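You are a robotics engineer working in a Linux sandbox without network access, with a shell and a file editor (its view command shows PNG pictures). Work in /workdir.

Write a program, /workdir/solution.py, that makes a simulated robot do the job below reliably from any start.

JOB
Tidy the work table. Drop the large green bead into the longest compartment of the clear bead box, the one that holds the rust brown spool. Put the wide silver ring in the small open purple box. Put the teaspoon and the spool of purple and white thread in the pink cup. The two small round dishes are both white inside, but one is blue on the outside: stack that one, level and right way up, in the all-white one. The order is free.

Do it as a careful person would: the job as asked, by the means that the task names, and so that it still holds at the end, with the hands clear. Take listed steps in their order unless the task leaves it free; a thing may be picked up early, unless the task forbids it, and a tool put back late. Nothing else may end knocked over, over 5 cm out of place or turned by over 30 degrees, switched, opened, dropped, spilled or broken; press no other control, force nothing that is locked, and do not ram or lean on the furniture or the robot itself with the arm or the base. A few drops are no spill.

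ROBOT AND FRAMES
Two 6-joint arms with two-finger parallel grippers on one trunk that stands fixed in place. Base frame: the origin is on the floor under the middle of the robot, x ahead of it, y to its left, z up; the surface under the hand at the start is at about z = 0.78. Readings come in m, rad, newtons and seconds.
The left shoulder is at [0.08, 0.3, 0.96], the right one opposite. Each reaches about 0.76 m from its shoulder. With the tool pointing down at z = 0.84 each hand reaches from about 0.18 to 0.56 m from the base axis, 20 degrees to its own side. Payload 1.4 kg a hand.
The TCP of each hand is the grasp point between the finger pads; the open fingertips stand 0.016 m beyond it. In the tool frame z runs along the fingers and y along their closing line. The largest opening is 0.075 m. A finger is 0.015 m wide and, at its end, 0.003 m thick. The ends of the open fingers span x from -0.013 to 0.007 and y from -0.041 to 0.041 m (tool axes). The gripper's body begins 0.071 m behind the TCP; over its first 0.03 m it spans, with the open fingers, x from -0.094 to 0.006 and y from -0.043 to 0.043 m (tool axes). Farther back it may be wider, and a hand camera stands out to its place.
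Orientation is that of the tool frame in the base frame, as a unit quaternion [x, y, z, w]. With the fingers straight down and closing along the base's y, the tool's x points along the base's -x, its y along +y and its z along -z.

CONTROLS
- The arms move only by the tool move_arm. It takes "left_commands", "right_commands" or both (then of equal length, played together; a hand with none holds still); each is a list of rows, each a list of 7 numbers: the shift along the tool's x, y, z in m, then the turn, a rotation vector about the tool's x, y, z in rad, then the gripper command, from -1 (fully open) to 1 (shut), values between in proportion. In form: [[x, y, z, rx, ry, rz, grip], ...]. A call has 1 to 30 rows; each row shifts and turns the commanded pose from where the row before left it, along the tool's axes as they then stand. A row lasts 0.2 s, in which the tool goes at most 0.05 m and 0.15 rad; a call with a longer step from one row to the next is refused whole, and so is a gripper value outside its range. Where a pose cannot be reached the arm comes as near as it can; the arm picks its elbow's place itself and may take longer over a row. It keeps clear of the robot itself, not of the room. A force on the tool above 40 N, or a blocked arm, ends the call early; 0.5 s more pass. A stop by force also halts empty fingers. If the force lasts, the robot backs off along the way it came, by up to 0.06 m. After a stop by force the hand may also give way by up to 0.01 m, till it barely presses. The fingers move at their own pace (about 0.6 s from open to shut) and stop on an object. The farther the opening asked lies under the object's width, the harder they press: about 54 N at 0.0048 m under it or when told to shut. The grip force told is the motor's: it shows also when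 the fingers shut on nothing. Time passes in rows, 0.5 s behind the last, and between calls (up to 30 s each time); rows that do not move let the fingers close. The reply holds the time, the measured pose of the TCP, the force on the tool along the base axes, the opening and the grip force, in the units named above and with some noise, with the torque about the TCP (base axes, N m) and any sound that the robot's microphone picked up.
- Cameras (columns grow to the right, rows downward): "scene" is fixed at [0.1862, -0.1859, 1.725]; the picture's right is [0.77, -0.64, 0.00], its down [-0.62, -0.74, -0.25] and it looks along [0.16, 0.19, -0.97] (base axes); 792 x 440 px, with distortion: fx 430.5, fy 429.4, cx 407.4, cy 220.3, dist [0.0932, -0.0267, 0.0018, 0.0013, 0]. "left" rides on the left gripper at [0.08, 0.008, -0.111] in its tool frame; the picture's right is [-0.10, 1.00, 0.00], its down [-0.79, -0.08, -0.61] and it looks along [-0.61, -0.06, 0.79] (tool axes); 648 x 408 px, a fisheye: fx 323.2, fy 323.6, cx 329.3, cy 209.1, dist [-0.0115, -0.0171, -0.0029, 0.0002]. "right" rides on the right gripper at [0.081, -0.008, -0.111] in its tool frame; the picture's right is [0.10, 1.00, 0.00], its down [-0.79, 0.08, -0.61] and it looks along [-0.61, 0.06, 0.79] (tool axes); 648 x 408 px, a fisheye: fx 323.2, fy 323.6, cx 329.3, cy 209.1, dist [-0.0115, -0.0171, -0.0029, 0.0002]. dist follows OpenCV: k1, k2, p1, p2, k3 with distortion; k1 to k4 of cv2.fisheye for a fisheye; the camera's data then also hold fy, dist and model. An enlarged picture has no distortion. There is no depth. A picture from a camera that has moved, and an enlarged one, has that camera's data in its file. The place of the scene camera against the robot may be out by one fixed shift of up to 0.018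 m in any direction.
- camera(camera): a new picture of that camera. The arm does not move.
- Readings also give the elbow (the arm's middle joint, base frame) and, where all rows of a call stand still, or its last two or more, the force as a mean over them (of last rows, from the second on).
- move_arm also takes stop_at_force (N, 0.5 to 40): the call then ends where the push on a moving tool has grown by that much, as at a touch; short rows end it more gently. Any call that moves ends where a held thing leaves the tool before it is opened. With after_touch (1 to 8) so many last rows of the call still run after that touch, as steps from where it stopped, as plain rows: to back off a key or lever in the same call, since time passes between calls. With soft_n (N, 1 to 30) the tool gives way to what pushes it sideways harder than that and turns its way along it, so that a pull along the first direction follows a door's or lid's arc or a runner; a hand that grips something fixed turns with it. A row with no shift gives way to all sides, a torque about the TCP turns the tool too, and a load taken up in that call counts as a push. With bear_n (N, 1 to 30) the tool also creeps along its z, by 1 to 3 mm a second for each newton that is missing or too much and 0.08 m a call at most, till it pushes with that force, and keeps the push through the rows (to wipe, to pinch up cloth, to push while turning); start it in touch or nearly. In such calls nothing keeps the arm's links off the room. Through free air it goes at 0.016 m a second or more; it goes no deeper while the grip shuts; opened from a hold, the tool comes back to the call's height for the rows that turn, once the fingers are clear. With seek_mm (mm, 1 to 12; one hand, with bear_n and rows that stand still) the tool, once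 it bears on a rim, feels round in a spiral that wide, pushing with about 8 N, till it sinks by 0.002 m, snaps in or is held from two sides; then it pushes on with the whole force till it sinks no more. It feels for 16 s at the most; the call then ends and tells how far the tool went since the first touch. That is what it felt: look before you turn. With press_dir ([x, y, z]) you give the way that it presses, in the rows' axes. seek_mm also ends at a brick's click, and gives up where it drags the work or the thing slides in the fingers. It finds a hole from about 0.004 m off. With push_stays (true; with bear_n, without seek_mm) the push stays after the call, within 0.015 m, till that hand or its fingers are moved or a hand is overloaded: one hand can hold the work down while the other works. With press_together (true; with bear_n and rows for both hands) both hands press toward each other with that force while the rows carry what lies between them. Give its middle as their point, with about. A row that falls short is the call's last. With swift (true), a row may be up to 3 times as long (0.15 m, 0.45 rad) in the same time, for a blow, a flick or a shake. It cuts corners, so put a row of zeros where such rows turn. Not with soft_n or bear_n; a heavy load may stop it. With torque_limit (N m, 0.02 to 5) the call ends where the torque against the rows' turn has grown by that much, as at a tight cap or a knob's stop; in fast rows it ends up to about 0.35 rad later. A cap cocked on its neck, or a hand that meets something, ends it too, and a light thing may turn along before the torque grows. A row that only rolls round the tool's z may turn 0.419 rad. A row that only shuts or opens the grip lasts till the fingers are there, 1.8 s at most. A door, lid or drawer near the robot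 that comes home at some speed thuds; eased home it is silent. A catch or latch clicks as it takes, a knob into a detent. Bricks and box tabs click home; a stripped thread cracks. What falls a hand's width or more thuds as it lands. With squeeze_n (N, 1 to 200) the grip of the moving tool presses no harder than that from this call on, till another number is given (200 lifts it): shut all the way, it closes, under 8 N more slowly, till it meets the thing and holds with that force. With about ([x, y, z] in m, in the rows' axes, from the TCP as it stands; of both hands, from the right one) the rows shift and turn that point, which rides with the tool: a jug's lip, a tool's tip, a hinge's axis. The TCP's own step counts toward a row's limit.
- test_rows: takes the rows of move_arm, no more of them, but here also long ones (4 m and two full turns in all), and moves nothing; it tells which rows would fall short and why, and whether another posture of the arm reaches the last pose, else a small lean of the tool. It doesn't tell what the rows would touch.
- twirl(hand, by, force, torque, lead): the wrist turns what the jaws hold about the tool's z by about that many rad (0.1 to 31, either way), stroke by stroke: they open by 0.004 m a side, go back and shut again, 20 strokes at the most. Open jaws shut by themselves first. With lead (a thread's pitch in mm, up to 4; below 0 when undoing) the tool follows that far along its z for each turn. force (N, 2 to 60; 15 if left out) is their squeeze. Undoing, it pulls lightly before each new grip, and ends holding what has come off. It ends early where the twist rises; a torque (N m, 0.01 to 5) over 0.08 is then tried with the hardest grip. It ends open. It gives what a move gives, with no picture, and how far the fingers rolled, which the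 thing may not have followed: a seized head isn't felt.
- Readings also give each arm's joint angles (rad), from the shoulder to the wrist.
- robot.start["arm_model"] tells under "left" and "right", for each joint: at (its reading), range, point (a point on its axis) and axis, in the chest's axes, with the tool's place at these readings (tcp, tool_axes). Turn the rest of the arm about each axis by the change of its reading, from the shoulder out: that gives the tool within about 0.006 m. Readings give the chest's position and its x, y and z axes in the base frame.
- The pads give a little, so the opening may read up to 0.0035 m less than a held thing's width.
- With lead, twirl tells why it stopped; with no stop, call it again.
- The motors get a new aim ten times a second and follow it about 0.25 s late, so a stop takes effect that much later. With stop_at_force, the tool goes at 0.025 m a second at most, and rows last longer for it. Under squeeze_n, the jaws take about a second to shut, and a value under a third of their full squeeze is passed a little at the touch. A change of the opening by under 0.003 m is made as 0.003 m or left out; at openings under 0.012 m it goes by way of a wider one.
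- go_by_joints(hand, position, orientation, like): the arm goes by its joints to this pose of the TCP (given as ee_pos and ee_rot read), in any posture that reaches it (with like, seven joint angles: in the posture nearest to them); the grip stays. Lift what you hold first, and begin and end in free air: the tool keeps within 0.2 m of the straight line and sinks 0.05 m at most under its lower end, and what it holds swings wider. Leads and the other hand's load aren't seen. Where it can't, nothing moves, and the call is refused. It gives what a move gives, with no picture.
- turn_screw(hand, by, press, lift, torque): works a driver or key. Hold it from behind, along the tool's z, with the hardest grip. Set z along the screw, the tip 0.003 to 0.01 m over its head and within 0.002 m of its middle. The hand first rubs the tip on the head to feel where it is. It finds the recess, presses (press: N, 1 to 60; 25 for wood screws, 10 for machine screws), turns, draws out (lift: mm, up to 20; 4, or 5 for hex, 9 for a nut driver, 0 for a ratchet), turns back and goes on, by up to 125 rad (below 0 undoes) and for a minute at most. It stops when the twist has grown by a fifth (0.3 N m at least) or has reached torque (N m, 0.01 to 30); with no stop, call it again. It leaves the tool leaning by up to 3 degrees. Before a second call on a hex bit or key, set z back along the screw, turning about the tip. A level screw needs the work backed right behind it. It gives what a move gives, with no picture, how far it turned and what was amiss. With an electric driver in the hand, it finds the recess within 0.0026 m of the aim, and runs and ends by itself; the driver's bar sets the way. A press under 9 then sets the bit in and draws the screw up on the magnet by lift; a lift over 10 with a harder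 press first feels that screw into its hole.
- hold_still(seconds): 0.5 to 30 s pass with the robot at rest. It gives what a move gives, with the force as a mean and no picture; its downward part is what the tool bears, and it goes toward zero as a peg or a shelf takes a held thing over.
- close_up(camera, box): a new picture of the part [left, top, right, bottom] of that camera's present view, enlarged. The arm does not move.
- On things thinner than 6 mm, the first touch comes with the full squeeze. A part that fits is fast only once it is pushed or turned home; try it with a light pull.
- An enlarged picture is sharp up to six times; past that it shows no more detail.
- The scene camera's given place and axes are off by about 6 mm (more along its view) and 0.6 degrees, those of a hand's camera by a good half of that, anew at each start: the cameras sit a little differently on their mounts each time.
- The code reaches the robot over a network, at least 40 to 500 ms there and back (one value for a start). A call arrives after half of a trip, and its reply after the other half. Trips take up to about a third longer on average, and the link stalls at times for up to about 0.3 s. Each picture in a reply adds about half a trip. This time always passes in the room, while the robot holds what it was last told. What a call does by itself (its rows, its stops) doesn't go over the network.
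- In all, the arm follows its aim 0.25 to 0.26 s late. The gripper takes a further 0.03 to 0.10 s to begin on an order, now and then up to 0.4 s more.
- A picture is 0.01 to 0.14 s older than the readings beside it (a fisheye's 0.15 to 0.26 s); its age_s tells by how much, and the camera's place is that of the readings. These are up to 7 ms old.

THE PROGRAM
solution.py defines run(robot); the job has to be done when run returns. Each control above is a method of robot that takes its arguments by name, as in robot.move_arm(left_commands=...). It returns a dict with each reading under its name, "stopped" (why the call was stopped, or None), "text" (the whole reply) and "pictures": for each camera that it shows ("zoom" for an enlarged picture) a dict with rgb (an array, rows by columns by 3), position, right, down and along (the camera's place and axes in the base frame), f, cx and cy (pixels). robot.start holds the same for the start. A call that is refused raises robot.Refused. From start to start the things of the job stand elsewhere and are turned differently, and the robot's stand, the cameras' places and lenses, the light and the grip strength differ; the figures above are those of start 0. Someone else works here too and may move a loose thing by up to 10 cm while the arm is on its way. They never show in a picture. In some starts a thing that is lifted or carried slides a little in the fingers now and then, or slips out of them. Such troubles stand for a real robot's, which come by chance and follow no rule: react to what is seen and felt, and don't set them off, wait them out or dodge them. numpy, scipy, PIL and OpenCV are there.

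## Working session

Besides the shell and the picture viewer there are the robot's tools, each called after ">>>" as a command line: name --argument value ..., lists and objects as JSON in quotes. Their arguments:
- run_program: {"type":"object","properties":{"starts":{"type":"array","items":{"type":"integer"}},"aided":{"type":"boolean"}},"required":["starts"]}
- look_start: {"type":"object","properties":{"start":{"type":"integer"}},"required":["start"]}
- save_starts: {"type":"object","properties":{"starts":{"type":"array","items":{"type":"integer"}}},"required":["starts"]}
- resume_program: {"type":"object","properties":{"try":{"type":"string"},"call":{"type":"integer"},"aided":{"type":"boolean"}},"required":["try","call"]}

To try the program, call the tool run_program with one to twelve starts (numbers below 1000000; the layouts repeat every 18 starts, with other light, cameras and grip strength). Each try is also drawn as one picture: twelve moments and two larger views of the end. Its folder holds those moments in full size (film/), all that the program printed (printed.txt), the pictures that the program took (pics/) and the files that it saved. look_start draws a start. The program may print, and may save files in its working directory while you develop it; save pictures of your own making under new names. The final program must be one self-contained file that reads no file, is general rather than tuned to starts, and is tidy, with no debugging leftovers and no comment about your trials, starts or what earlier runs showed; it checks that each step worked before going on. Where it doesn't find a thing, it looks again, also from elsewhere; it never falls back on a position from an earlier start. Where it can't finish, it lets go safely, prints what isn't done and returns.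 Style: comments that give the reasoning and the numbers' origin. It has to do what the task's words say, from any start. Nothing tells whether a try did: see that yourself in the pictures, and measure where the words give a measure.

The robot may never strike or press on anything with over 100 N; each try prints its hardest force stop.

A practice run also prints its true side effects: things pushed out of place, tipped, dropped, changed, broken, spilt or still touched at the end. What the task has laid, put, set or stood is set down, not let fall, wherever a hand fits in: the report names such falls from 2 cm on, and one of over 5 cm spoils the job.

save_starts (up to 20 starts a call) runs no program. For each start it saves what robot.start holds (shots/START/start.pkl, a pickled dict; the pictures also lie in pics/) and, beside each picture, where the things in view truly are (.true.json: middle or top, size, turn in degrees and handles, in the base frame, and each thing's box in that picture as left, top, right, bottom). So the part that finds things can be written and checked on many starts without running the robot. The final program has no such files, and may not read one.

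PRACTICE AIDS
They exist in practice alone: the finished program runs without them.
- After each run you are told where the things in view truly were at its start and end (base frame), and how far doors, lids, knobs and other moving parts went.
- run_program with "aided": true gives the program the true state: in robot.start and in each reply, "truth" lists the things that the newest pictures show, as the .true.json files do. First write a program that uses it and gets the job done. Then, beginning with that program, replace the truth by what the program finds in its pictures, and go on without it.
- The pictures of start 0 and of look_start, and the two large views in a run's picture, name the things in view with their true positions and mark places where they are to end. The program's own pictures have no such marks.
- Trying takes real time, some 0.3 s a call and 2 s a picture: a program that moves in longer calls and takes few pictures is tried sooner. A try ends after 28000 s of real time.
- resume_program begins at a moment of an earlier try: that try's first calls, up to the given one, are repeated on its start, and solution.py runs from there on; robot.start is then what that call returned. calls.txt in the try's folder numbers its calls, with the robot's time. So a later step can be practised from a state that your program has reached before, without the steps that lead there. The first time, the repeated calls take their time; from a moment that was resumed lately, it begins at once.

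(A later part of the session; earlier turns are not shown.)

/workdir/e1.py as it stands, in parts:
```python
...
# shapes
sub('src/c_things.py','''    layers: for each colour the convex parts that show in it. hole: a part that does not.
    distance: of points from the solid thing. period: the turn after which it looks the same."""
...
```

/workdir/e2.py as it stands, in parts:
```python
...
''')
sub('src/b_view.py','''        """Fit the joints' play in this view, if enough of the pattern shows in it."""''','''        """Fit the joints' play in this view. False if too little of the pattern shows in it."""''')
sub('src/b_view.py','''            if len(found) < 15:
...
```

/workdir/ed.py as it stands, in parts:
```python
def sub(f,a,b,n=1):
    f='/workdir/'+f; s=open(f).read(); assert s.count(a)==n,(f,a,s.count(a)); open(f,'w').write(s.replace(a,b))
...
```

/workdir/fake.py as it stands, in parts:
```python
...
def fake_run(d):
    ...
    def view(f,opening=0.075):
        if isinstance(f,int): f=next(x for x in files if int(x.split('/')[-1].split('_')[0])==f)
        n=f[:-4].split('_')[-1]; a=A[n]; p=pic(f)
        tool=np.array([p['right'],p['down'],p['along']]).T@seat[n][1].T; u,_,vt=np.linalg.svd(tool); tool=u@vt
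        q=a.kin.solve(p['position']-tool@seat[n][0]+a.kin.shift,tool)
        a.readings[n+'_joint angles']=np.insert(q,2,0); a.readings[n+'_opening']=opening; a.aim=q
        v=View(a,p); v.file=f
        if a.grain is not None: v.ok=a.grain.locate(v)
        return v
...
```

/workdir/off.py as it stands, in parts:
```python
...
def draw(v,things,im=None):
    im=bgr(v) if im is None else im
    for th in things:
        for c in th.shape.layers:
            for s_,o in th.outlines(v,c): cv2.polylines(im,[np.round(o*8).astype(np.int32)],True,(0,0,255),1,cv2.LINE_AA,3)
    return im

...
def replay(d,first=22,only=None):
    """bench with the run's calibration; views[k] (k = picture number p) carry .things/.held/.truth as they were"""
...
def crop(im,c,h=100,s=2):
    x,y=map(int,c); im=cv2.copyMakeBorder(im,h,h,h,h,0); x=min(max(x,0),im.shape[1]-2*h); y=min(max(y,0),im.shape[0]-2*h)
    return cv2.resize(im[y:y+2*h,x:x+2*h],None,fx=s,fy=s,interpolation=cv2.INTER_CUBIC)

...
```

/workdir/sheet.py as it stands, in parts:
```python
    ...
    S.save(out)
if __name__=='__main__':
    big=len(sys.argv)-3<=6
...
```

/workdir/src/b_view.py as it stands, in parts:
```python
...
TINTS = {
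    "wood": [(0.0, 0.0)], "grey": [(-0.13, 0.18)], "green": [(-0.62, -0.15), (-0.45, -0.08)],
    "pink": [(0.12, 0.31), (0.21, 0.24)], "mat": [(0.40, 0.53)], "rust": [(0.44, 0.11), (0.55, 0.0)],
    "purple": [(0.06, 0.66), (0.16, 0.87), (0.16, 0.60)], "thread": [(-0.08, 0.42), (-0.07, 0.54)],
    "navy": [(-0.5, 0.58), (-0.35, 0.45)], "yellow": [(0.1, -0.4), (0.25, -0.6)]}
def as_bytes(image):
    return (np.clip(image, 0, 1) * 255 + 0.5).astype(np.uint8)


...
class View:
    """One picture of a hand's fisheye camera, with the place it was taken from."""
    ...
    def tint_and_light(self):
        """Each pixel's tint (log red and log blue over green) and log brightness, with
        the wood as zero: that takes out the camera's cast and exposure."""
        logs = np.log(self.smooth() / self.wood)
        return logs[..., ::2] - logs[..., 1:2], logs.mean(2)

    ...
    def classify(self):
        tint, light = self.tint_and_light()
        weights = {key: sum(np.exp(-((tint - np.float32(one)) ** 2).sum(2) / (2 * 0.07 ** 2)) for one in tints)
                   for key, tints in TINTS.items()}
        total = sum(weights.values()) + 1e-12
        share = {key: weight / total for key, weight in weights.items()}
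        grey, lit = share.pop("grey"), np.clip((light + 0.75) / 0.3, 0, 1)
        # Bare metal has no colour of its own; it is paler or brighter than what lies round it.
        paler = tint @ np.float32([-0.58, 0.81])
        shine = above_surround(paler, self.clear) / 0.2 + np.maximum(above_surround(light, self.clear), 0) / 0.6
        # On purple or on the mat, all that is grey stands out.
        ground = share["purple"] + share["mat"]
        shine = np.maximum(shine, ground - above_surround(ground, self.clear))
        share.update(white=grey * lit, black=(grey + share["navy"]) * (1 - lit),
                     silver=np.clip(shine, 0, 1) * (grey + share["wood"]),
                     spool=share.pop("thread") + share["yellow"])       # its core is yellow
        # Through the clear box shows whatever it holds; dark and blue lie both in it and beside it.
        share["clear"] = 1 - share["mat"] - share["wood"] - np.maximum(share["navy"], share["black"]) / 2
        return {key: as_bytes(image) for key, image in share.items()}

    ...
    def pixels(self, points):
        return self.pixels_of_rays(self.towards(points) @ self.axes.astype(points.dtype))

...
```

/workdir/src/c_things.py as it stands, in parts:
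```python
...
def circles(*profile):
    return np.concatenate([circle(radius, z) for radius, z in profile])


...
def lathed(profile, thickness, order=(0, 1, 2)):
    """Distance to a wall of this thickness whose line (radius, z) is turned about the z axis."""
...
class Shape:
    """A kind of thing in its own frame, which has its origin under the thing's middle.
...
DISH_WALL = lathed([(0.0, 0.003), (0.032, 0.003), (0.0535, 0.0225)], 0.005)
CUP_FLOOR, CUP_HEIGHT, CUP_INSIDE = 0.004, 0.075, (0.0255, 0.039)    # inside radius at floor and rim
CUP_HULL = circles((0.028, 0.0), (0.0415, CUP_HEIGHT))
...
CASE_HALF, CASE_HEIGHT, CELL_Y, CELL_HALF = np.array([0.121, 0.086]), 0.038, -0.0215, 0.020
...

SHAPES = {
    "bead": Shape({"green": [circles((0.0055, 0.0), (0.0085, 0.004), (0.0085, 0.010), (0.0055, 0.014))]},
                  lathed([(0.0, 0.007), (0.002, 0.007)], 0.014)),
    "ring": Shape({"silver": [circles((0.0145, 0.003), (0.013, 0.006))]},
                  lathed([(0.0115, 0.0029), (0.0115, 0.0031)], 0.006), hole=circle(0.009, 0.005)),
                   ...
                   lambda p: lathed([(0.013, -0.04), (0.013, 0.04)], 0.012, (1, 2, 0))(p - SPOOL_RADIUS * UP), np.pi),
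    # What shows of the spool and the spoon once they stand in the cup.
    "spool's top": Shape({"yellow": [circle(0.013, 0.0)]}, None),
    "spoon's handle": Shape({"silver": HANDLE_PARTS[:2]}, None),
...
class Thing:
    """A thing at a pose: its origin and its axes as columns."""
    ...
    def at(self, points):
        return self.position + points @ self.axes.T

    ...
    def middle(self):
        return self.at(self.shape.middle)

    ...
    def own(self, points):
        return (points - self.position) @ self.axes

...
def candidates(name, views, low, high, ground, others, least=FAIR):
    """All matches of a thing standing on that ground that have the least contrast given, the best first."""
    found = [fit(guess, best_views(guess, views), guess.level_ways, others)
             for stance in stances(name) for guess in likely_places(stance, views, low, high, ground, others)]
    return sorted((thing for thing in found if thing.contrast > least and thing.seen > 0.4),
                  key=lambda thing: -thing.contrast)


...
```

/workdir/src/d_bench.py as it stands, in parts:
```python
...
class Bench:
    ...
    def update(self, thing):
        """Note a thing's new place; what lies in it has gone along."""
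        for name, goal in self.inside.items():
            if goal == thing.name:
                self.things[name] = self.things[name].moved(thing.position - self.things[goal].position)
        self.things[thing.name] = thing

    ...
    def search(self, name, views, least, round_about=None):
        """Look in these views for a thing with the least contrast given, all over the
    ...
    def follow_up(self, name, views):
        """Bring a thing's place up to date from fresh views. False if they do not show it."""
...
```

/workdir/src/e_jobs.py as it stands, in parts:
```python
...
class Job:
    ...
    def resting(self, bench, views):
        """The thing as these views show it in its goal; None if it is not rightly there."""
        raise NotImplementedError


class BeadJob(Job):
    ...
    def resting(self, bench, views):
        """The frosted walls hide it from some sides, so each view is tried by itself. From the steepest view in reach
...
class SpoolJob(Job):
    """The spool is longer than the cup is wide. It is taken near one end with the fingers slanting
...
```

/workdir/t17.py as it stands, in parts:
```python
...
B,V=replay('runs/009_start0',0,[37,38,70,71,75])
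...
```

View /tmp/s1.png

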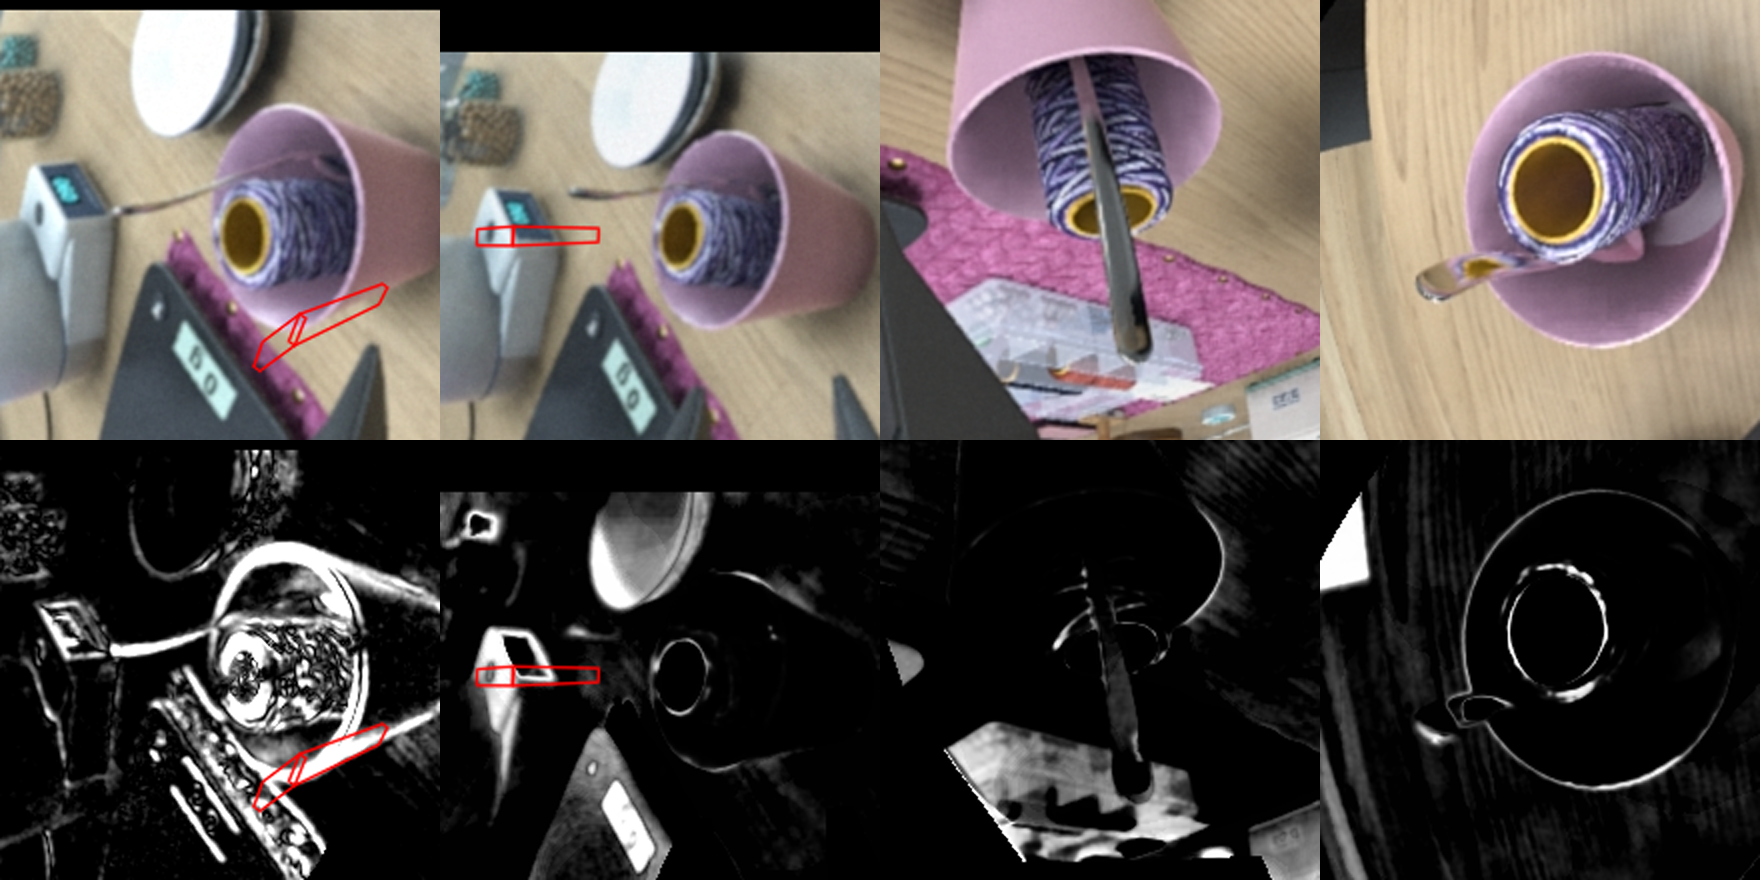

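```bash
cd /workdir && python3 - <<'E'
import glob,re,os
for f in sorted(glob.glob('runs/*/trace.txt')):
    d=os.path.dirname(f); L=open(f).read().split('\n'); out=[]
    for job in ('spool','spoon','bead'):
        for i,l in enumerate(L):
            if re.search('DONE %s '%job,l):
                ps=[]; j=i-1
                while j>0 and not re.search('RELEASE|opening|found|DONE',L[j]):
                    if '  look' in L[j]: ps.append(int(re.search(r' p(\d+)',L[j]).group(1)))
                    j-=1
                out.append('%s%s:%s'%(job,'+' if 'True' in l else '-',','.join(map(str,ps[::-1]))))
    print(d[5:],os.path.exists(d+'/bench.pkl'),' '.join(out))
E
for d in runs/03[3-4]_start2* runs/03[7-9]_start3*; do echo -n "$(basename $d): "; ls $d/pics/*.png | xargs -n1 basename | tail -5 | sed 's/.png//' | tr '\n' ' '; echo; done
```

```text
008_start0 True spoon+: bead+:
009_start0 True spool+:70,71 spoon+:76,77 bead+:26,27
010_start12 True bead+:27,28
010_start16 True spool+:57,58 spoon-:67,68,69 bead+:27,28
010_start2 True spool+:101,102 spoon-:109,110,111 bead-:27,28,29
010_start7 True spoon+:135,136,137
011_start7 False 
013_start12 True spool+:61,62 spoon+:74 bead+:32,33
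013_start16 True spool+:57,58 spoon-:74,75,76,77 spoon+:95,96,97 bead+:30,31
013_start2 True spool-:83,84,85 spool-:134,135,136 bead-:28,29,30 bead-:47,48,49 bead-:102,103,104
013_start7 True spool+:70,71 spoon+:83 bead+:28,29
018_start11 True spool+:54,55 spoon+:71 bead+:29,30
018_start13 True spool+:56,57 spoon+:69
018_start2 True spool+:63,64 spoon+:78 bead+:29,30
018_start5 True spool+:110,111 spoon+:123 bead+:225,226
018_start7 True spool+:53,54 spoon+:70 bead+:30,31
018_start8 True spool+:61,62 bead+:30,31
019_start0 True spool+:51,52 spoon+:68 bead+:28,29
019_start1 True spool+:64,65 spoon+:88 bead+:32,33
019_start13 True spool+:51,52 spoon+:64 bead+:28,29
019_start3 True spool+:53,54 spoon+:78 bead+:30,31
019_start4 True spool+:57,58 spoon+:74 bead+:34,35
019_start8 True spool+:57,58 spoon+:74 bead+:30,31
021_start10 True spool+:76,77 spoon+:97 bead+:30,31
021_start12 True spool+:51,52 spoon+:68 bead+:28,29
021_start14 True spool+:55,56 spoon+:72 bead+:30,31
021_start15 True spool+:58,59 spoon+:86 bead+:30,31
021_start6 True spool+:53,54 spoon+:66 bead+:28,29
021_start9 True spool+:98,99 spoon+:115 bead+:155,156
022_start10 True spool+:75,76 spoon+:88 bead+:30,31
022_start15 True spool+:53,54 spoon+:70 bead+:30,31
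022_start16 True spool+:61,62 spoon+:74 bead+:28,29
022_start17 True spool+:57,58 spoon+:74 bead+:32,33
022_start5 True spool+:54,55 spoon+:74 bead+:30,31
022_start9 True spool+:53,54 spoon+:69 bead+:30,31
023_start0 True 
023_start10 True 
023_start3 True 
023_start7 True 
024_start10 True 
024_start16 True 
024_start3 True 
025_start0 True 
025_start7 True 
026_start58 True spool+:59,60 spoon+:76 bead+:30,31
026_start59 True spool+:57,58 spoon+:78 bead+:30,31
026_start60 True spool+:53,54 spoon+:70 bead+:28,29
026_start61 True spool+:74,75 bead-:30,31,32 bead-:46,47,48 bead-:107,108,109
026_start62 True spool+:53,54 spoon+:79 bead+:30,31
026_start63 True spool+:54,55 spoon+:71 bead+:30,31
028_start64 True spool+:58,59 spoon+:75 bead+:30,31
028_start65 True 
028_start66 True spool+:52,53 spoon+:69 bead+:28,29
028_start67 True spool+:72,73 spoon+:85 bead-:28,29,30 bead-:44,45,46 bead-:99,100,101
028_start68 True spool+:55,56 spoon+:72 bead+:30,31
028_start69 True 
028_start70 True spool-:88,89,90 spool-:93,94,95 spool-:100,101,102 spool-:254,255,256 spool+:268,269 spoon+:287 bead+:28,29
028_start71 True spool+:52,53 spoon+:69 bead+:28,29
028_start79 False 
029_start65 True spool+:53,54 spoon+:70 bead+:28,29
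029_start67 True spool+:72,73 spoon+:87
029_start69 True spool+:58,59 spoon+:75 bead+:34,35
029_start70 True spool+:57,58 spoon+:74 bead+:28,29
029_start79 True spool+:65,66 spoon+:82 bead+:34,35
030_start103 True spool+:53,54 spoon+:72 bead+:30,31
030_start67 True spool+:53,54 spoon+:66 bead+:30,31
030_start74 True spool+:65,66 spoon+:81 bead+:32,33,34
030_start85 True spool+:57,58 spoon+:70 bead+:30,31
030_start89 True spool+:58,59 spoon+:75 bead+:30,31
030_start92 True spool+:74,75 spoon+:87 bead+:33,34
031_start104 True spool+:55,56 spoon+:72 bead+:30,31
031_start105 True spool+:53,54 spoon+:68 bead+:30,31
031_start106 True spool+:53,54 spoon+:66 bead+:28,29
031_start108 True spool+:52,53 spoon+:69 bead+:28,29
031_start109 True spool+:63,64 spoon+:77,78,79,80 bead+:34,35
031_start111 True spool+:53,54 spoon+:76 bead+:30,31
035_start218 True spool+:74,75 spoon+:91,92,93 bead+:33,34
036_start128 True spool+:62,63 spoon+:77 bead+:33,34
036_start146 True spool+:62,63 spoon+:79 bead+:33,34
036_start164 True spool+:73,74 spoon+:87 bead+:33,34
036_start218 True spool+:55,56 spoon+:68 bead+:32,33
040_start313 True spool+:55,56 spoon+:72 bead+:30,31
040_start314 True spool+:54,55 spoon+:78 bead+:30,31
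040_start323 True spool+:59,60 spoon+:76 bead+:34,35
033_start208: 288_right 289_left 293_right 294_left 304_left 
033_start209: 305_left 308_right 310_right 311_left 320_left 
033_start210: 275_right 282_left 284_left 285_right 300_right 
033_start211: 274_right 275_left 280_right 281_left 289_left 
033_start212: 272_right 277_left 279_left 280_right 292_right 
033_start213: 270_right 274_left 276_left 277_right 286_right 
034_start214: 252_right 253_left 257_right 258_left 267_left 
034_start215: 278_right 284_left 286_left 287_right 301_right 
034_start216: 260_left 264_right 266_right 267_left 277_left 
034_start217: 282_right 287_left 289_left 290_right 298_right 
034_start218: 472_right 480_left 482_left 483_right 493_right 
034_start219: 268_right 273_left 275_left 276_right 290_right 
037_start306: 275_left 279_right 281_right 282_left 291_left 
037_start307: 269_right 273_left 275_left 276_right 285_right 
037_start308: 320_left 326_right 328_right 329_left 342_left 
037_start309: 271_right 274_left 276_left 277_right 291_right 
037_start310: 266_right 269_left 272_left 273_right 284_right 
037_start311: 259_left 264_right 266_right 267_left 278_left 
038_start312: 299_right 305_left 307_left 308_right 319_right 
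038_start313: 399_left 400_right 410_right 413_right 416_left 
038_start314: 516_right 519_right 522_right 525_right 528_right 
038_start315: 278_right 281_left 284_left 285_right 295_right 
038_start316: 294_right 295_left 298_right 299_left 308_left 
038_start317: 276_left 280_right 282_right 283_left 292_left 
039_start318: 264_right 269_left 271_left 272_right 285_right 
039_start319: 286_right 287_left 291_right 292_left 302_left 
039_start320: 284_right 291_left 293_left 294_right 305_right 
039_start321: 286_right 293_left 295_left 296_right 305_right 
039_start322: 297_right 302_left 304_left 305_right 314_right 
039_start323: 407_right 411_right 414_left 417_left 420_right 
```

```bash
cd /workdir && nproc && free -g | head -2 && cat > corpus.py <<'E'
"""cache of check views: /tmp/corp/<kind>_<run>_<k>.pkl"""
from fake import *
import re, copy, multiprocessing as mp
os.makedirs('/tmp/corp',exist_ok=True)
def groups(d):
    L=open(d+'/trace.txt').read().split('\n'); out=[]
    for i,l in enumerate(L):
        m=re.search(r'DONE (spool|spoon|bead) (True|False)|(EXTRA) (spoon|spool|bead)',l)
        if m:
            ps=[]; j=i-1
            while j>0 and not re.search('RELEASE|opening|found|DONE|EXTRA',L[j]):
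                if '  look' in L[j]: ps.append(int(re.search(r' p(\d+)',L[j]).group(1)))
                j-=1
            out.append((m.group(1) or m.group(4),m.group(2),ps[::-1]))
    return out
def pack(v):
    d={k:x for k,x in vars(v).items() if k in('rgb','focal','middle','lens','position','axes','clear','wood','tcp','tool','opening','file')}
    return d
def unpack(d):
    v=View.__new__(View); v.__dict__.update(d); v.classes={}; return v
def one(d):
    name=d.split('/')[-1]
    if glob.glob('/tmp/corp/*_%s_*'%name): return
    G=[g for g in groups(d) if len(g[2])>1]
    if not G: return
    try: B,V=replay(d,22,{p for g in G for p in g[2]})
    except Exception as e: print(d,'fail',repr(e)); return
    for k,(job,ok,ps) in enumerate(G):
        vs=[V[p] for p in ps]
        pickle.dump(dict(views=[pack(v) for v in vs],things={n:(t.position,t.axes) for n,t in vs[-1].things.items()},truth=vs[-1].truth,ok=ok),open('/tmp/corp/%s_%s_%d.pkl'%(job,name,k),'wb'))
def load(f):
    D=pickle.load(open(f,'rb')); D['views']=[unpack(v) for v in D['views']]; D['things']={n:Thing(n,*x) for n,x in D['things'].items()}; return D
if __name__=='__main__':
    with mp.Pool(3) as p: p.map(one,[os.path.dirname(f) for f in sorted(glob.glob('runs/*/bench.pkl'))],1)
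    def save(job,name,k,vs,B,truth): pickle.dump(dict(views=[pack(v) for v in vs],things={n:(t.position,t.axes) for n,t in B.things.items()},truth=truth,ok='False'),open('/tmp/corp/%s_%s_%d.pkl'%(job,name,k),'wb'))
    if not glob.glob('/tmp/corp/*038_start314*'):
        for d,gs,T in (('038_start314',[(393,396,399),(444,447,450),(463,466,469)],[0.439,-0.199,0.853]),('038_start313',[(410,413,416)],[0.405,0.074,0.853])):
            B,view=fake_run('runs/'+d)
            for k,g in enumerate(gs):
                vs=[view(p,0.016) for p in g]
                for n in ('spoon','spool','ring','bead'): B.things.pop(n,None)
                B.follow_up('cup',vs); s=SpoolJob().resting(B,vs)
                if s: B.things['spool']=s
                save('spoon',d,k,vs,B,{'spoon':{'centre':T}})
        B,view=fake_run('runs/039_start323')
        for k,g in enumerate([(102,106,110),(165,168,171),(414,417,420)]):
            save('bead','039_start323',k,[view(p,0.026 if p not in(106,171,420) else .075) for p in g],B,{'bead':{'centre':[0.748,0.086,0.795]},'cell':{'top':[0.76,0.1,0.786]}})
E
time python3 corpus.py; ls /tmp/corp | cut -d_ -f1 | sort | uniq -c
```

```text
2
               total        used        free      shared  buff/cache   available
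Mem:               3           0           3           0           0           3
     76 bead
     73 spool
     12 spoon
real	1m22.709s
user	1m31.049s
sys	0m4.633s
```

```bash
cd /workdir && cat > t51.py <<'E'
from corpus import *
ims=[]
for f in sorted(glob.glob('/tmp/corp/bead_*')):
    D=load(f); T=D['truth']
    if 'bead' not in T or 'cell' not in T: continue
    p=pos(T['bead']); c=pos(T['cell']); s=f[15:-4]+' %s rel%s'%(D['ok'],(1000*(p-c)).round().astype(int))
    if '039' not in f and (int(f[15:18])<26 or D['ok']=='True' and p[0]-c[0]>-0.004): continue
    for v in D['views']:
        tint,light=v.tint_and_light(); x,y=v.pixels(p).round().astype(int)
        if not(5<x<640 and 5<y<400): continue
        t=tint[y-2:y+3,x-2:x+3].mean((0,1)); s+=' (%.2f %.2f)'%tuple(t)
        g=-np.maximum(tint[...,0]+0.13,tint[...,1]-0.18)
        ims.append(np.hstack([crop(bgr(v),(x,y),40,1.5),crop(cv2.cvtColor(as_bytes((g-0.0)/0.1),cv2.COLOR_GRAY2BGR),(x,y),40,1.5)]))
    print(s)
ims=ims[-60:]
while len(ims)%6: ims.append(0*ims[0])
cv2.imwrite('/tmp/s1.png',np.vstack([np.hstack(ims[i:i+6]) for i in range(0,len(ims),6)]))
E
python3 t51.py
```

```text
026_start61_0 False rel[ -9 -99   7] (-0.44 -0.00) (-0.25 0.21) (-0.44 0.01)
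026_start61_1 False rel[ -9 -99   7] (-0.46 -0.02) (-0.25 0.21) (-0.45 -0.01)
026_start61_3 False rel[ -9 -99   7] (-0.34 0.08) (-0.23 0.20) (-0.50 -0.03)
028_start64_0 True rel[-10 -96   9] (-0.22 0.13) (-0.23 0.16)
028_start67_0 False rel[-45 -47  18] (-0.19 0.24) (-0.39 0.15) (-0.30 0.12)
028_start67_1 False rel[-45 -47  18] (-0.28 0.15) (-0.27 0.14) (-0.38 0.15)
028_start67_3 False rel[-45 -47  18] (-0.26 0.17) (-0.20 0.30) (-0.27 0.14)
029_start79_0 True rel[ -9 -63   7] (-0.30 0.12) (-0.24 0.22)
030_start74_0 True rel[ -6 -10   7] (-0.25 0.16) (-0.09 0.24) (-0.22 0.23)
036_start146_0 True rel[ -9 -26   9] (-0.19 0.18) (-0.21 0.23)
036_start164_0 True rel[ -4 -28   9] (-0.19 0.14) (-0.37 0.09)
039_start323_0 False rel[-12 -14   9] (-0.25 0.14) (-0.21 0.24) (-0.16 0.24)
039_start323_1 False rel[-12 -14   9] (-0.25 0.15) (-0.16 0.23) (-0.20 0.25)
039_start323_2 False rel[-12 -14   9] (-0.25 0.15) (-0.16 0.24) (-0.20 0.23)
040_start314_0 True rel[  -5 -104    9] (-0.23 0.14) (-0.33 0.10)
040_start323_0 True rel[ -7 -61   9] (-0.26 0.13) (-0.28 0.18)
```

View /tmp/s1.png

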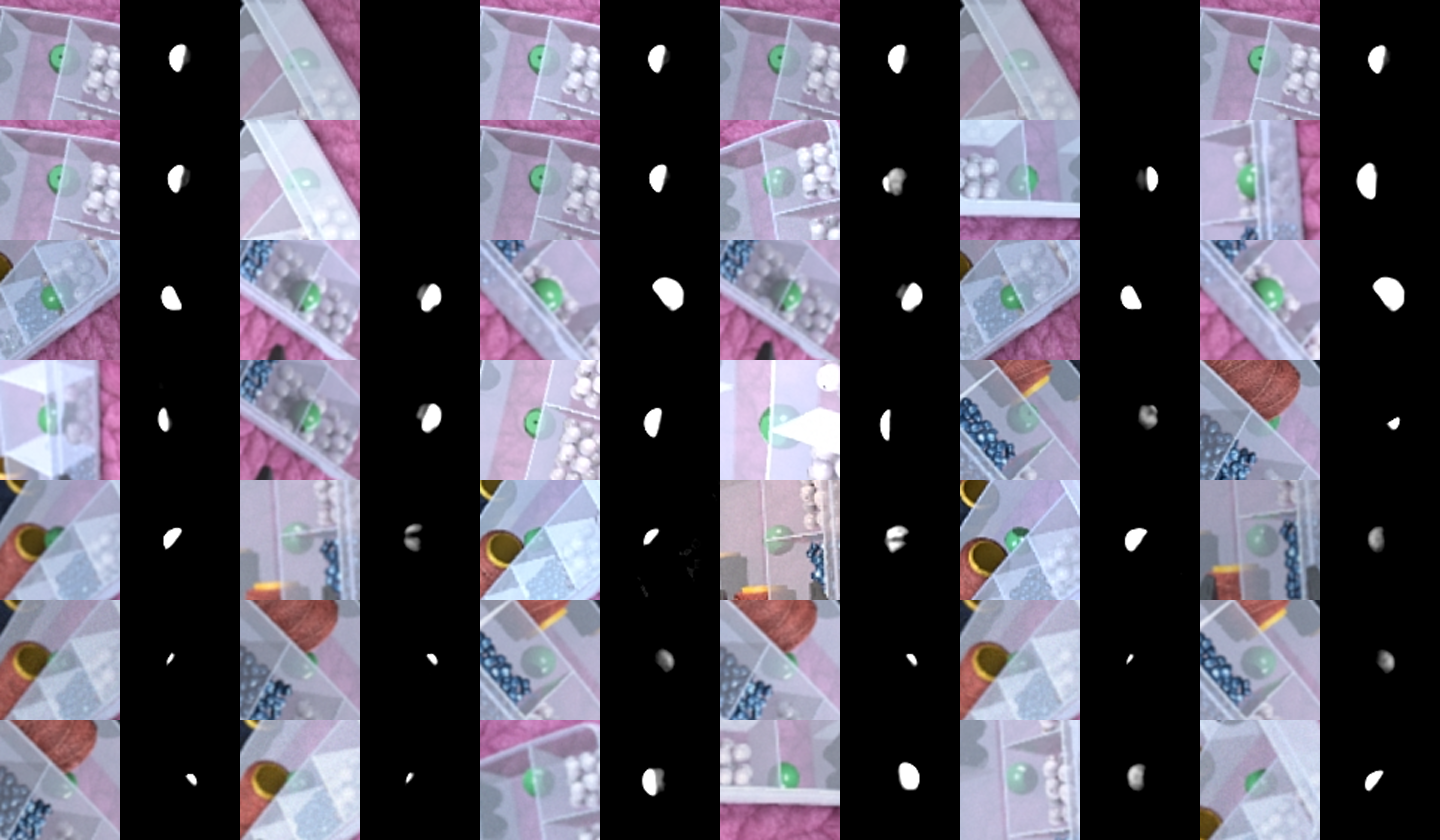

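```bash
cd /workdir && python3 - <<'E'
from ed import *
sub('src/b_view.py','''                     spool=share.pop("thread") + share["yellow"])       # its core is yellow
''','''                     spool=share.pop("thread") + share["yellow"],       # its core is yellow
                     # Through a frosted wall the bead is a mere 0.04 to 0.1 greener than grey.
                     greenish=((TINTS["grey"][0] - tint).min(2) - 0.01) / 0.04)
''')
sub('src/c_things.py','''SHAPES = {
    "bead": Shape({"green": [circles((0.0055, 0.0), (0.0085, 0.004), (0.0085, 0.010), (0.0055, 0.014))]},
                  lathed([(0.0, 0.007), (0.002, 0.007)], 0.014)),
''','''SHAPES = {
    "bead": Shape({"green": [BEAD_HULL]}, lathed([(0.0, 0.007), (0.002, 0.007)], 0.014)),
''')
sub('src/c_things.py','''    # What shows of the spool and the spoon once they stand in the cup.
''','''    # What shows of the bead, the spool and the spoon once they are in their goals.
    "pale bead": Shape({"greenish": [BEAD_HULL]}, None),
''')
sub('src/c_things.py','''CUP_FLOOR, CUP_HEIGHT, CUP_INSIDE =''','''BEAD_HULL = circles((0.0055, 0.0), (0.0085, 0.004), (0.0085, 0.010), (0.0055, 0.014))
CUP_FLOOR, CUP_HEIGHT, CUP_INSIDE =''')
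E
cat > t52.py <<'E'
from corpus import *
def cands(name,case,view):
    floor = case.at(np.array([0, CELL_Y, 0.002])); half = np.abs(case.axes[:2, :2]) @ [CASE_HALF[0], CELL_HALF]
    return candidates(name, [view], floor[:2]-half, floor[:2]+half, lambda points: floor[2], [], 0.05)
for f in sorted(glob.glob('/tmp/corp/bead_*')):
    D=load(f); T=D['truth']; case=D['things']['bead box']
    rel=(1000*(case.own(pos(T['bead']))-[0,CELL_Y,0])).round().astype(int) if 'bead' in T else None
    s='%-16s %-5s %-16s'%(f[15:-4],D['ok'],rel)
    for v in D['views']:
        s+=' |'
        for t in cands('pale bead',case,v):
            x,y,_=case.own(t.middle); s+=' %.2f(%d %d)'%(t.contrast,1000*x,1000*(y-CELL_Y))
    print(s,flush=True)
E
python3 t52.py
```

```text
009_start0_0     True  [74  4  9]       | 0.94(72 4) 0.94(72 4) 0.93(72 5) | 0.94(75 4) 0.93(75 4) 0.93(75 4)
010_start12_0    True  [70 11  9]       | 0.91(69 10) 0.91(69 11) 0.90(69 10) | 0.94(70 10) 0.94(70 10) 0.93(70 10)
010_start16_0    True  [67  8  9]       | | 0.85(66 9) 0.85(66 9) 0.85(66 9)
010_start2_0     False [94 -1  9]       | 0.58(96 7) 0.58(96 7) 0.58(95 6) | 0.47(92 5) 0.47(93 5) 0.44(94 3) | 0.59(102 5) 0.58(104 6) 0.57(103 5)
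013_start12_0    True  [65  6  9]       | 0.94(65 5) 0.93(65 6) 0.89(64 6) | 0.91(64 6) 0.91(64 6) 0.90(64 6)
013_start16_0    True  [ 41 -10  11]    | 0.69(41 -8) 0.68(41 -8) 0.68(41 -8) | 0.47(46 -3) 0.47(47 -4) 0.47(46 -3)
013_start2_0     False [ 93 -14   9]    | | 0.28(85 2) 0.28(85 2) 0.25(93 -7) |
013_start2_1     False [ 95 -14   9]    | | | 0.41(99 -3) 0.40(99 -4) 0.40(99 -4)
013_start2_3     False [ 92 -14   9]    | | 0.31(86 1) 0.30(85 2) 0.30(85 2) |
013_start7_0     True  [62 -1 11]       | 0.87(62 -2) 0.87(62 -2) 0.86(62 -2) | 0.80(64 0) 0.80(64 0) 0.80(64 0)
018_start11_0    True  [67  9  9]       | 0.98(67 7) 0.98(67 7) 0.98(67 7) | 0.98(65 7) 0.98(65 7) 0.98(65 7)
018_start2_0     True  [85  5 11]       | 0.71(87 14) 0.71(87 14) 0.71(87 14) | 0.61(78 10) 0.61(78 10) 0.61(78 10)
018_start5_1     True  [63 -6 11]       | 0.71(61 -3) 0.70(61 -3) 0.70(61 -4) | 0.90(63 -6) 0.89(63 -6) 0.89(63 -6)
018_start7_0     True  [96 10 11]       | 0.93(95 9) 0.93(95 9) 0.93(95 9) | 0.98(94 9) 0.98(94 9) 0.98(94 9)
018_start8_0     True  [104   8  11]    | 0.97(106 10) 0.97(106 10) 0.96(106 10) | 0.76(102 11) 0.75(102 11) 0.75(102 11)
019_start0_0     True  [65  2  9]       | 0.98(65 2) 0.98(65 2) 0.97(65 2) | 0.98(63 2) 0.98(63 2) 0.98(63 2)
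019_start13_0    True  [93  6 11]       | 0.76(95 14) 0.76(95 14) 0.75(95 14) | 0.34(79 13) 0.34(79 13) 0.33(79 13)
019_start1_0     True  [ 67 -10  11]    | 0.91(68 -9) 0.91(68 -9) 0.91(68 -9) | 0.63(68 -5) 0.63(68 -5) 0.63(68 -5)
019_start3_0     True  [9 9 9]          | 0.97(11 9) 0.97(11 9) 0.96(11 9) | 0.96(10 9) 0.96(10 9) 0.96(10 9)
019_start4_0     True  [40  7  9]       | 0.98(42 9) 0.98(42 9) 0.98(42 9) | 0.97(40 10) 0.97(40 10) 0.97(40 10)
019_start8_0     True  [46 -5 11]       | 0.48(47 2) 0.48(47 1) 0.47(47 1) | 0.59(44 0) 0.59(45 0) 0.58(44 0)
021_start10_0    True  [50  7  9]       | 0.97(51 8) 0.97(51 8) 0.97(51 7) | 0.97(50 8) 0.97(50 8) 0.97(50 8)
021_start12_0    True  [41  8  9]       | 0.98(41 7) 0.98(42 7) 0.98(41 7) | 0.98(41 8) 0.98(41 8) 0.98(41 8)
021_start14_0    True  [38 -4 11]       | 0.47(33 3) 0.46(33 3) 0.46(33 3) | 0.87(40 -2) 0.87(40 -2) 0.87(40 -2)
021_start15_0    True  [ 99 -15   9]    | | 0.96(99 -10) 0.96(99 -10) 0.96(99 -10)
021_start6_0     True  [68  9  9]       | 0.98(68 7) 0.98(68 7) 0.97(68 7) | 0.98(68 8) 0.97(67 8) 0.97(68 8)
021_start9_1     True  [61 -8  9]       | 0.71(60 -6) 0.71(60 -6) 0.71(60 -6) | 0.97(62 -8) 0.97(62 -8) 0.97(62 -8)
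022_start10_0    True  [66  9  9]       | 0.96(67 9) 0.96(67 9) 0.96(67 9) | 0.97(66 8) 0.97(66 8) 0.97(66 8)
022_start15_0    True  [ 62 -14  11]    | 0.14(55 6) 0.14(55 7) | 0.97(63 -9) 0.97(63 -9) 0.97(63 -9)
022_start16_0    True  [ 36 -10  11]    | 0.86(36 -9) 0.86(36 -9) 0.86(36 -9) | 0.59(37 -7) 0.59(37 -7) 0.59(37 -7)
022_start17_0    True  [36  2  9]       | 0.51(36 7) 0.50(36 8) 0.50(36 7) | 0.84(37 2) 0.83(37 2) 0.82(37 2)
022_start5_0     True  [70 -1  9]       | 0.94(68 0) 0.94(68 0) 0.94(68 0) | 0.97(69 -1) 0.97(69 -1) 0.97(69 -1)
022_start9_0     True  [59  7  9]       | 0.98(60 6) 0.98(60 6) 0.98(59 6) | 0.97(61 6) 0.97(61 6) 0.97(61 6)
026_start58_0    True  [45  2 11]       | 0.94(47 4) 0.94(47 4) 0.94(47 4) | 0.88(44 5) 0.88(44 5) 0.88(44 5)
026_start59_0    True  [88  7 11]       | 0.90(88 7) 0.89(88 7) 0.89(88 7) | 0.93(91 5) 0.93(91 6) 0.92(91 5)
026_start60_0    True  [59  3  9]       | 0.98(61 0) 0.98(61 0) 0.98(61 0) | 0.98(61 1) 0.98(61 1) 0.98(61 1)
026_start61_0    False [99 -7  9]       | 0.52(100 -4) 0.52(100 -4) 0.50(100 -5) | | 0.51(100 -5) 0.51(100 -5) 0.50(100 -5)
026_start61_1    False [99 -7  9]       | 0.53(100 -5) 0.52(100 -5) 0.52(100 -5) | | 0.53(100 -4) 0.52(100 -4) 0.52(100 -5)
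026_start61_3    False [99 -7  9]       | 0.47(100 -4) 0.47(100 -4) 0.47(100 -4) | | 0.49(100 -5) 0.49(100 -5) 0.49(100 -5)
026_start62_0    True  [97  6 11]       | 0.88(99 8) 0.88(99 8) 0.87(99 8) | 0.97(97 8) 0.96(97 8) 0.96(97 7)
026_start63_0    True  [55  3  9]       | 0.98(56 3) 0.98(56 4) 0.98(56 4) | 0.98(57 3) 0.98(57 3) 0.97(57 3)
028_start64_0    True  [ 98 -12  11]    | 0.56(99 -5) 0.56(99 -5) 0.56(99 -5) | 0.35(94 -2) 0.35(94 -2) 0.34(94 -2)
028_start66_0    True  [44  6  9]       | 0.98(43 4) 0.98(43 5) 0.98(43 4) | 0.98(43 5) 0.98(42 5) 0.98(42 5)
028_start67_0    False [ 47 -49  20]    | | |
028_start67_1    False [ 47 -49  20]    | | |
028_start67_3    False [ 47 -49  20]    | | 0.31(32 -17) 0.30(33 -18) |
028_start68_0    True  [19 -2 11]       | 0.66(14 2) 0.65(14 3) 0.65(14 3) | 0.89(20 0) 0.89(20 0) 0.89(20 0)
028_start70_0    True  [60  8  9]       | 0.98(61 7) 0.98(61 7) 0.97(62 7) | 0.98(61 8) 0.98(62 8) 0.98(62 8)
028_start71_0    True  [44  6  9]       | 0.65(43 8) 0.65(43 8) 0.65(43 8) | 0.90(45 5) 0.89(45 5) 0.89(45 5)
029_start65_0    True  [63  7  9]       | 0.98(63 7) 0.98(63 7) 0.98(63 7) | 0.98(62 6) 0.98(62 6) 0.98(62 6)
029_start69_0    True  [74  5 11]       | 0.98(71 10) 0.97(71 10) 0.97(71 10) | 0.88(76 9) 0.88(76 9) 0.87(76 9)
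029_start70_0    True  [65  8  9]       | 0.98(66 7) 0.97(66 7) 0.97(67 7) | 0.98(67 8) 0.98(67 8) 0.98(67 8)
029_start79_0    True  [65 -8  9]       | 0.51(63 -4) 0.51(63 -4) 0.51(63 -4) | 0.19(60 4) 0.19(60 4) 0.19(60 4)
030_start103_0   True  [31 -6 11]       | 0.24(34 9) 0.24(34 8) 0.24(34 8) | 0.62(23 1) 0.62(22 1) 0.61(22 1)
030_start67_0    True  [24  5  9]       | 0.47(25 17) 0.47(25 17) 0.47(25 16) | 0.94(21 8) 0.94(21 8) 0.94(21 8)
030_start74_0    True  [ 7 -8  9]       | 0.37(8 0) 0.36(8 1) 0.36(8 1) | 0.13(21 0) 0.12(21 0) | 0.45(-2 0) 0.44(-1 0) 0.44(-2 0)
030_start85_0    True  [33  7  9]       | 0.66(35 12) 0.66(35 12) 0.65(35 12) | 0.94(31 9) 0.93(31 9) 0.93(31 9)
030_start89_0    True  [45  5  9]       | 0.56(46 9) 0.55(46 9) 0.55(46 8) | 0.93(42 5) 0.92(41 5) 0.92(41 5)
030_start92_0    True  [39 -4 11]       | 0.28(46 8) 0.28(46 9) | 0.63(35 1) 0.62(35 1) 0.61(35 1)
031_start104_0   True  [92  0 11]       | 0.84(91 4) 0.83(91 4) 0.83(91 4) | 0.90(97 1) 0.90(97 1) 0.90(97 1)
031_start105_0   True  [54  4  9]       | 0.96(52 8) 0.96(52 8) 0.95(52 8) | 0.97(55 7) 0.97(55 6) 0.97(55 6)
031_start106_0   True  [60  1  9]       | 0.98(60 0) 0.97(60 0) 0.97(60 0) | 0.98(60 1) 0.98(60 1) 0.98(60 1)
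031_start108_0   True  [58  6  9]       | 0.98(59 7) 0.98(59 7) 0.98(59 7) | 0.98(57 7) 0.97(57 7) 0.97(57 6)
031_start109_0   True  [60 -3 11]       | 0.90(62 -2) 0.90(62 -2) 0.90(62 -2) | 0.96(61 0) 0.96(61 0) 0.96(61 0)
031_start111_0   True  [37  7  9]       | 0.92(38 10) 0.92(38 10) 0.92(38 10) | 0.96(37 8) 0.96(37 9) 0.96(37 8)
035_start218_0   True  [20  3 11]       | 0.67(20 10) 0.67(20 10) 0.67(20 10) | 0.55(24 7) 0.54(24 7) 0.54(24 7)
036_start128_0   True  [24  4 11]       | 0.65(27 10) 0.65(27 10) 0.65(27 10) | 0.90(30 7) 0.90(30 7) 0.90(30 7)
036_start146_0   True  [ 24 -10  11]    | 0.30(26 0) 0.30(26 -1) 0.30(26 -1) | 0.27(12 1) 0.27(11 1) 0.27(11 2)
036_start164_0   True  [27 -6 11]       | 0.55(29 0) 0.55(29 0) 0.55(29 0) | 0.57(19 0) 0.57(19 0) 0.56(20 0)
036_start218_0   True  [63  8 11]       | 0.83(65 14) 0.82(65 14) 0.82(65 14) | 0.81(67 11) 0.81(67 11) 0.80(67 11)
039_start323_0   False [ 13 -10  11]    | 0.32(15 -1) 0.31(15 -1) 0.31(15 -1) | |
039_start323_1   False [ 13 -10  11]    | 0.22(17 0) 0.22(16 -1) 0.22(17 -1) | |
039_start323_2   False [ 13 -10  11]    | 0.24(17 -1) 0.24(16 -1) 0.24(16 -1) | |
040_start313_0   True  [94  9  9]       | 0.97(94 8) 0.97(94 8) 0.97(94 8) | 0.98(93 8) 0.97(93 7) 0.97(93 7)
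040_start314_0   True  [105  -9  11]    | 0.62(106 -1) 0.61(106 -1) 0.61(106 -2) | 0.60(102 -2) 0.59(101 -2) 0.59(101 -1)
040_start323_0   True  [60 -5 11]       | 0.42(63 1) 0.42(63 1) 0.42(63 1) | 0.31(49 2) 0.31(50 2) 0.31(49 2)
```

```bash
cd /workdir && cat > t53.py <<'E'
from corpus import *
def cands(name,case,view):
    floor = case.at(np.array([0, CELL_Y, 0.002])); half = np.abs(case.axes[:2, :2]) @ [CASE_HALF[0], CELL_HALF]
    return candidates(name, [view], floor[:2]-half, floor[:2]+half, lambda points: floor[2], [], 0.05)
P=[(-0.01,0.04),(0.01,0.04),(0.03,0.06)]
for f in sorted(glob.glob('/tmp/corp/bead_*')):
    D=load(f); T=D['truth']; case=D['things']['bead box']; p=pos(T['bead'])
    rel=(1000*(case.own(p)-[0,CELL_Y,0])).round().astype(int)
    s='%-16s %-5s %-16s'%(f[15:-4],D['ok'],rel); show=False
    for a,b in P:
        s+=' |'; best=0
        for v in D['views']:
            v.classes['greenish']=as_bytes(((TINTS['grey'][0]-v.tint_and_light()[0]).min(2)+a)/b)
            C=cands('pale bead',case,v)
            for t in C[:1]:
                x,y,_=case.own(t.middle); s+=' %.2f(%d)'%(t.contrast,1000*(y-CELL_Y)); best=max(best,t.contrast)
            for t in C:
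                if np.linalg.norm(t.middle-p)>0.035: s+=' FALSE%.2f'%t.contrast; show=True
        show|=best<0.5
    if show: print(s,flush=True)
E
python3 t53.py
```

```text
013_start2_0     False [ 93 -14   9]    | 0.28(2) | 0.38(-7) | 0.45(-7)
013_start2_1     False [ 95 -14   9]    | 0.41(-3) | 0.46(-7) 0.45(-6) | 0.52(-6) 0.49(-5)
013_start2_3     False [ 92 -14   9]    | 0.31(1) | 0.58(-6) 0.40(-1) | 0.57(-6) 0.46(-4)
022_start15_0    True  [ 62 -14  11]    | 0.14(6) 0.97(-9) | 0.31(-16) FALSE0.31 FALSE0.31 0.98(-9) | 0.40(-16) FALSE0.40 FALSE0.30 0.98(-9)
026_start61_3    False [99 -7  9]       | 0.47(-4) 0.49(-5) | 0.58(-5) 0.57(-5) | 0.63(-6) 0.63(-6)
028_start67_0    False [ 47 -49  20]    | | |
028_start67_1    False [ 47 -49  20]    | | |
028_start67_3    False [ 47 -49  20]    | 0.31(-17) FALSE0.31 FALSE0.30 | 0.36(-19) | 0.39(-20)
029_start79_0    True  [65 -8  9]       | 0.51(-4) 0.19(4) | 0.55(-4) 0.21(3) | 0.57(-4) FALSE0.29 0.23(2)
030_start103_0   True  [31 -6 11]       | 0.24(9) 0.62(1) | 0.38(6) 0.60(1) FALSE0.39 | 0.46(4) 0.61(1)
030_start74_0    True  [ 7 -8  9]       | 0.37(0) 0.13(0) 0.45(0) | 0.51(-1) 0.15(0) 0.48(0) | 0.58(-2) 0.16(-2) 0.50(0)
030_start92_0    True  [39 -4 11]       | 0.28(8) 0.63(1) | 0.43(6) 0.66(1) | 0.50(4) FALSE0.48 FALSE0.48 0.67(1)
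036_start146_0   True  [ 24 -10  11]    | 0.30(0) 0.27(1) | 0.48(-3) 0.31(1) | 0.55(-3) 0.32(1) FALSE0.13
039_start323_0   False [ 13 -10  11]    | 0.32(-1) | 0.45(-3) 0.12(-2) | 0.50(-5) 0.12(2) 0.15(-3)
039_start323_1   False [ 13 -10  11]    | 0.22(0) | 0.37(-2) 0.12(0) | 0.43(-4) 0.16(-4)
039_start323_2   False [ 13 -10  11]    | 0.24(-1) | 0.38(-3) 0.12(-1) 0.12(0) | 0.44(-4) 0.15(-4) 0.14(0)
040_start323_0   True  [60 -5 11]       | 0.42(1) 0.31(2) | 0.53(-1) 0.35(1) | 0.58(-1) 0.37(1)
```

```bash
cd /workdir && cat > t54.py <<'E'
from corpus import *
def cands(name,case,view):
    floor = case.at(np.array([0, CELL_Y, 0.002])); half = np.abs(case.axes[:2, :2]) @ [CASE_HALF[0], CELL_HALF]
    return candidates(name, [view], floor[:2]-half, floor[:2]+half, lambda points: floor[2], [], 0.05)
ims=[]
for n,k in (('030_start92_0',0),('022_start15_0',0),('030_start103_0',1),('028_start67_3',1),('029_start79_0',0)):
    D=load('/tmp/corp/bead_%s.pkl'%n); T=D['truth']; case=D['things']['bead box']; p=pos(T['bead']); v=D['views'][k]
    v.classes['greenish']=as_bytes(((TINTS['grey'][0]-v.tint_and_light()[0]).min(2)+.03)/.06)
    C=cands('pale bead',case,v); print(n,p,[(t.middle.round(3),round(t.contrast,2)) for t in C])
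    c=v.pixels(p)
    ims.append(np.vstack([crop(draw(v,C),c,100,1.7),crop(cv2.cvtColor(v.classes['greenish'],cv2.COLOR_GRAY2BGR),c,100,1.7)]))
cv2.imwrite('/tmp/s1.png',np.hstack(ims))
E
python3 t54.py
```

```text
030_start92_0 [0.757 0.058 0.795] [(array([0.765, 0.052, 0.793]), np.float64(0.5)), (array([0.735, 0.174, 0.793]), np.float64(0.48)), (array([0.735, 0.174, 0.793]), np.float64(0.48))]
022_start15_0 [0.7   0.039 0.795] [(array([0.697, 0.091, 0.793]), np.float64(0.4)), (array([0.693, 0.145, 0.793]), np.float64(0.3)), (array([0.707, 0.042, 0.793]), np.float64(0.25))]
030_start103_0 [0.757 0.07  0.795] [(array([0.764, 0.078, 0.793]), np.float64(0.61)), (array([0.763, 0.077, 0.793]), np.float64(0.61)), (array([0.742, 0.056, 0.793]), np.float64(0.47))]
028_start67_3 [0.715 0.053 0.804] [(array([0.743, 0.066, 0.793]), np.float64(0.39))]
029_start79_0 [0.751 0.137 0.793] [(array([0.754, 0.138, 0.793]), np.float64(0.57)), (array([0.754, 0.138, 0.793]), np.float64(0.56)), (array([0.732, 0.28 , 0.793]), np.float64(0.29))]
```

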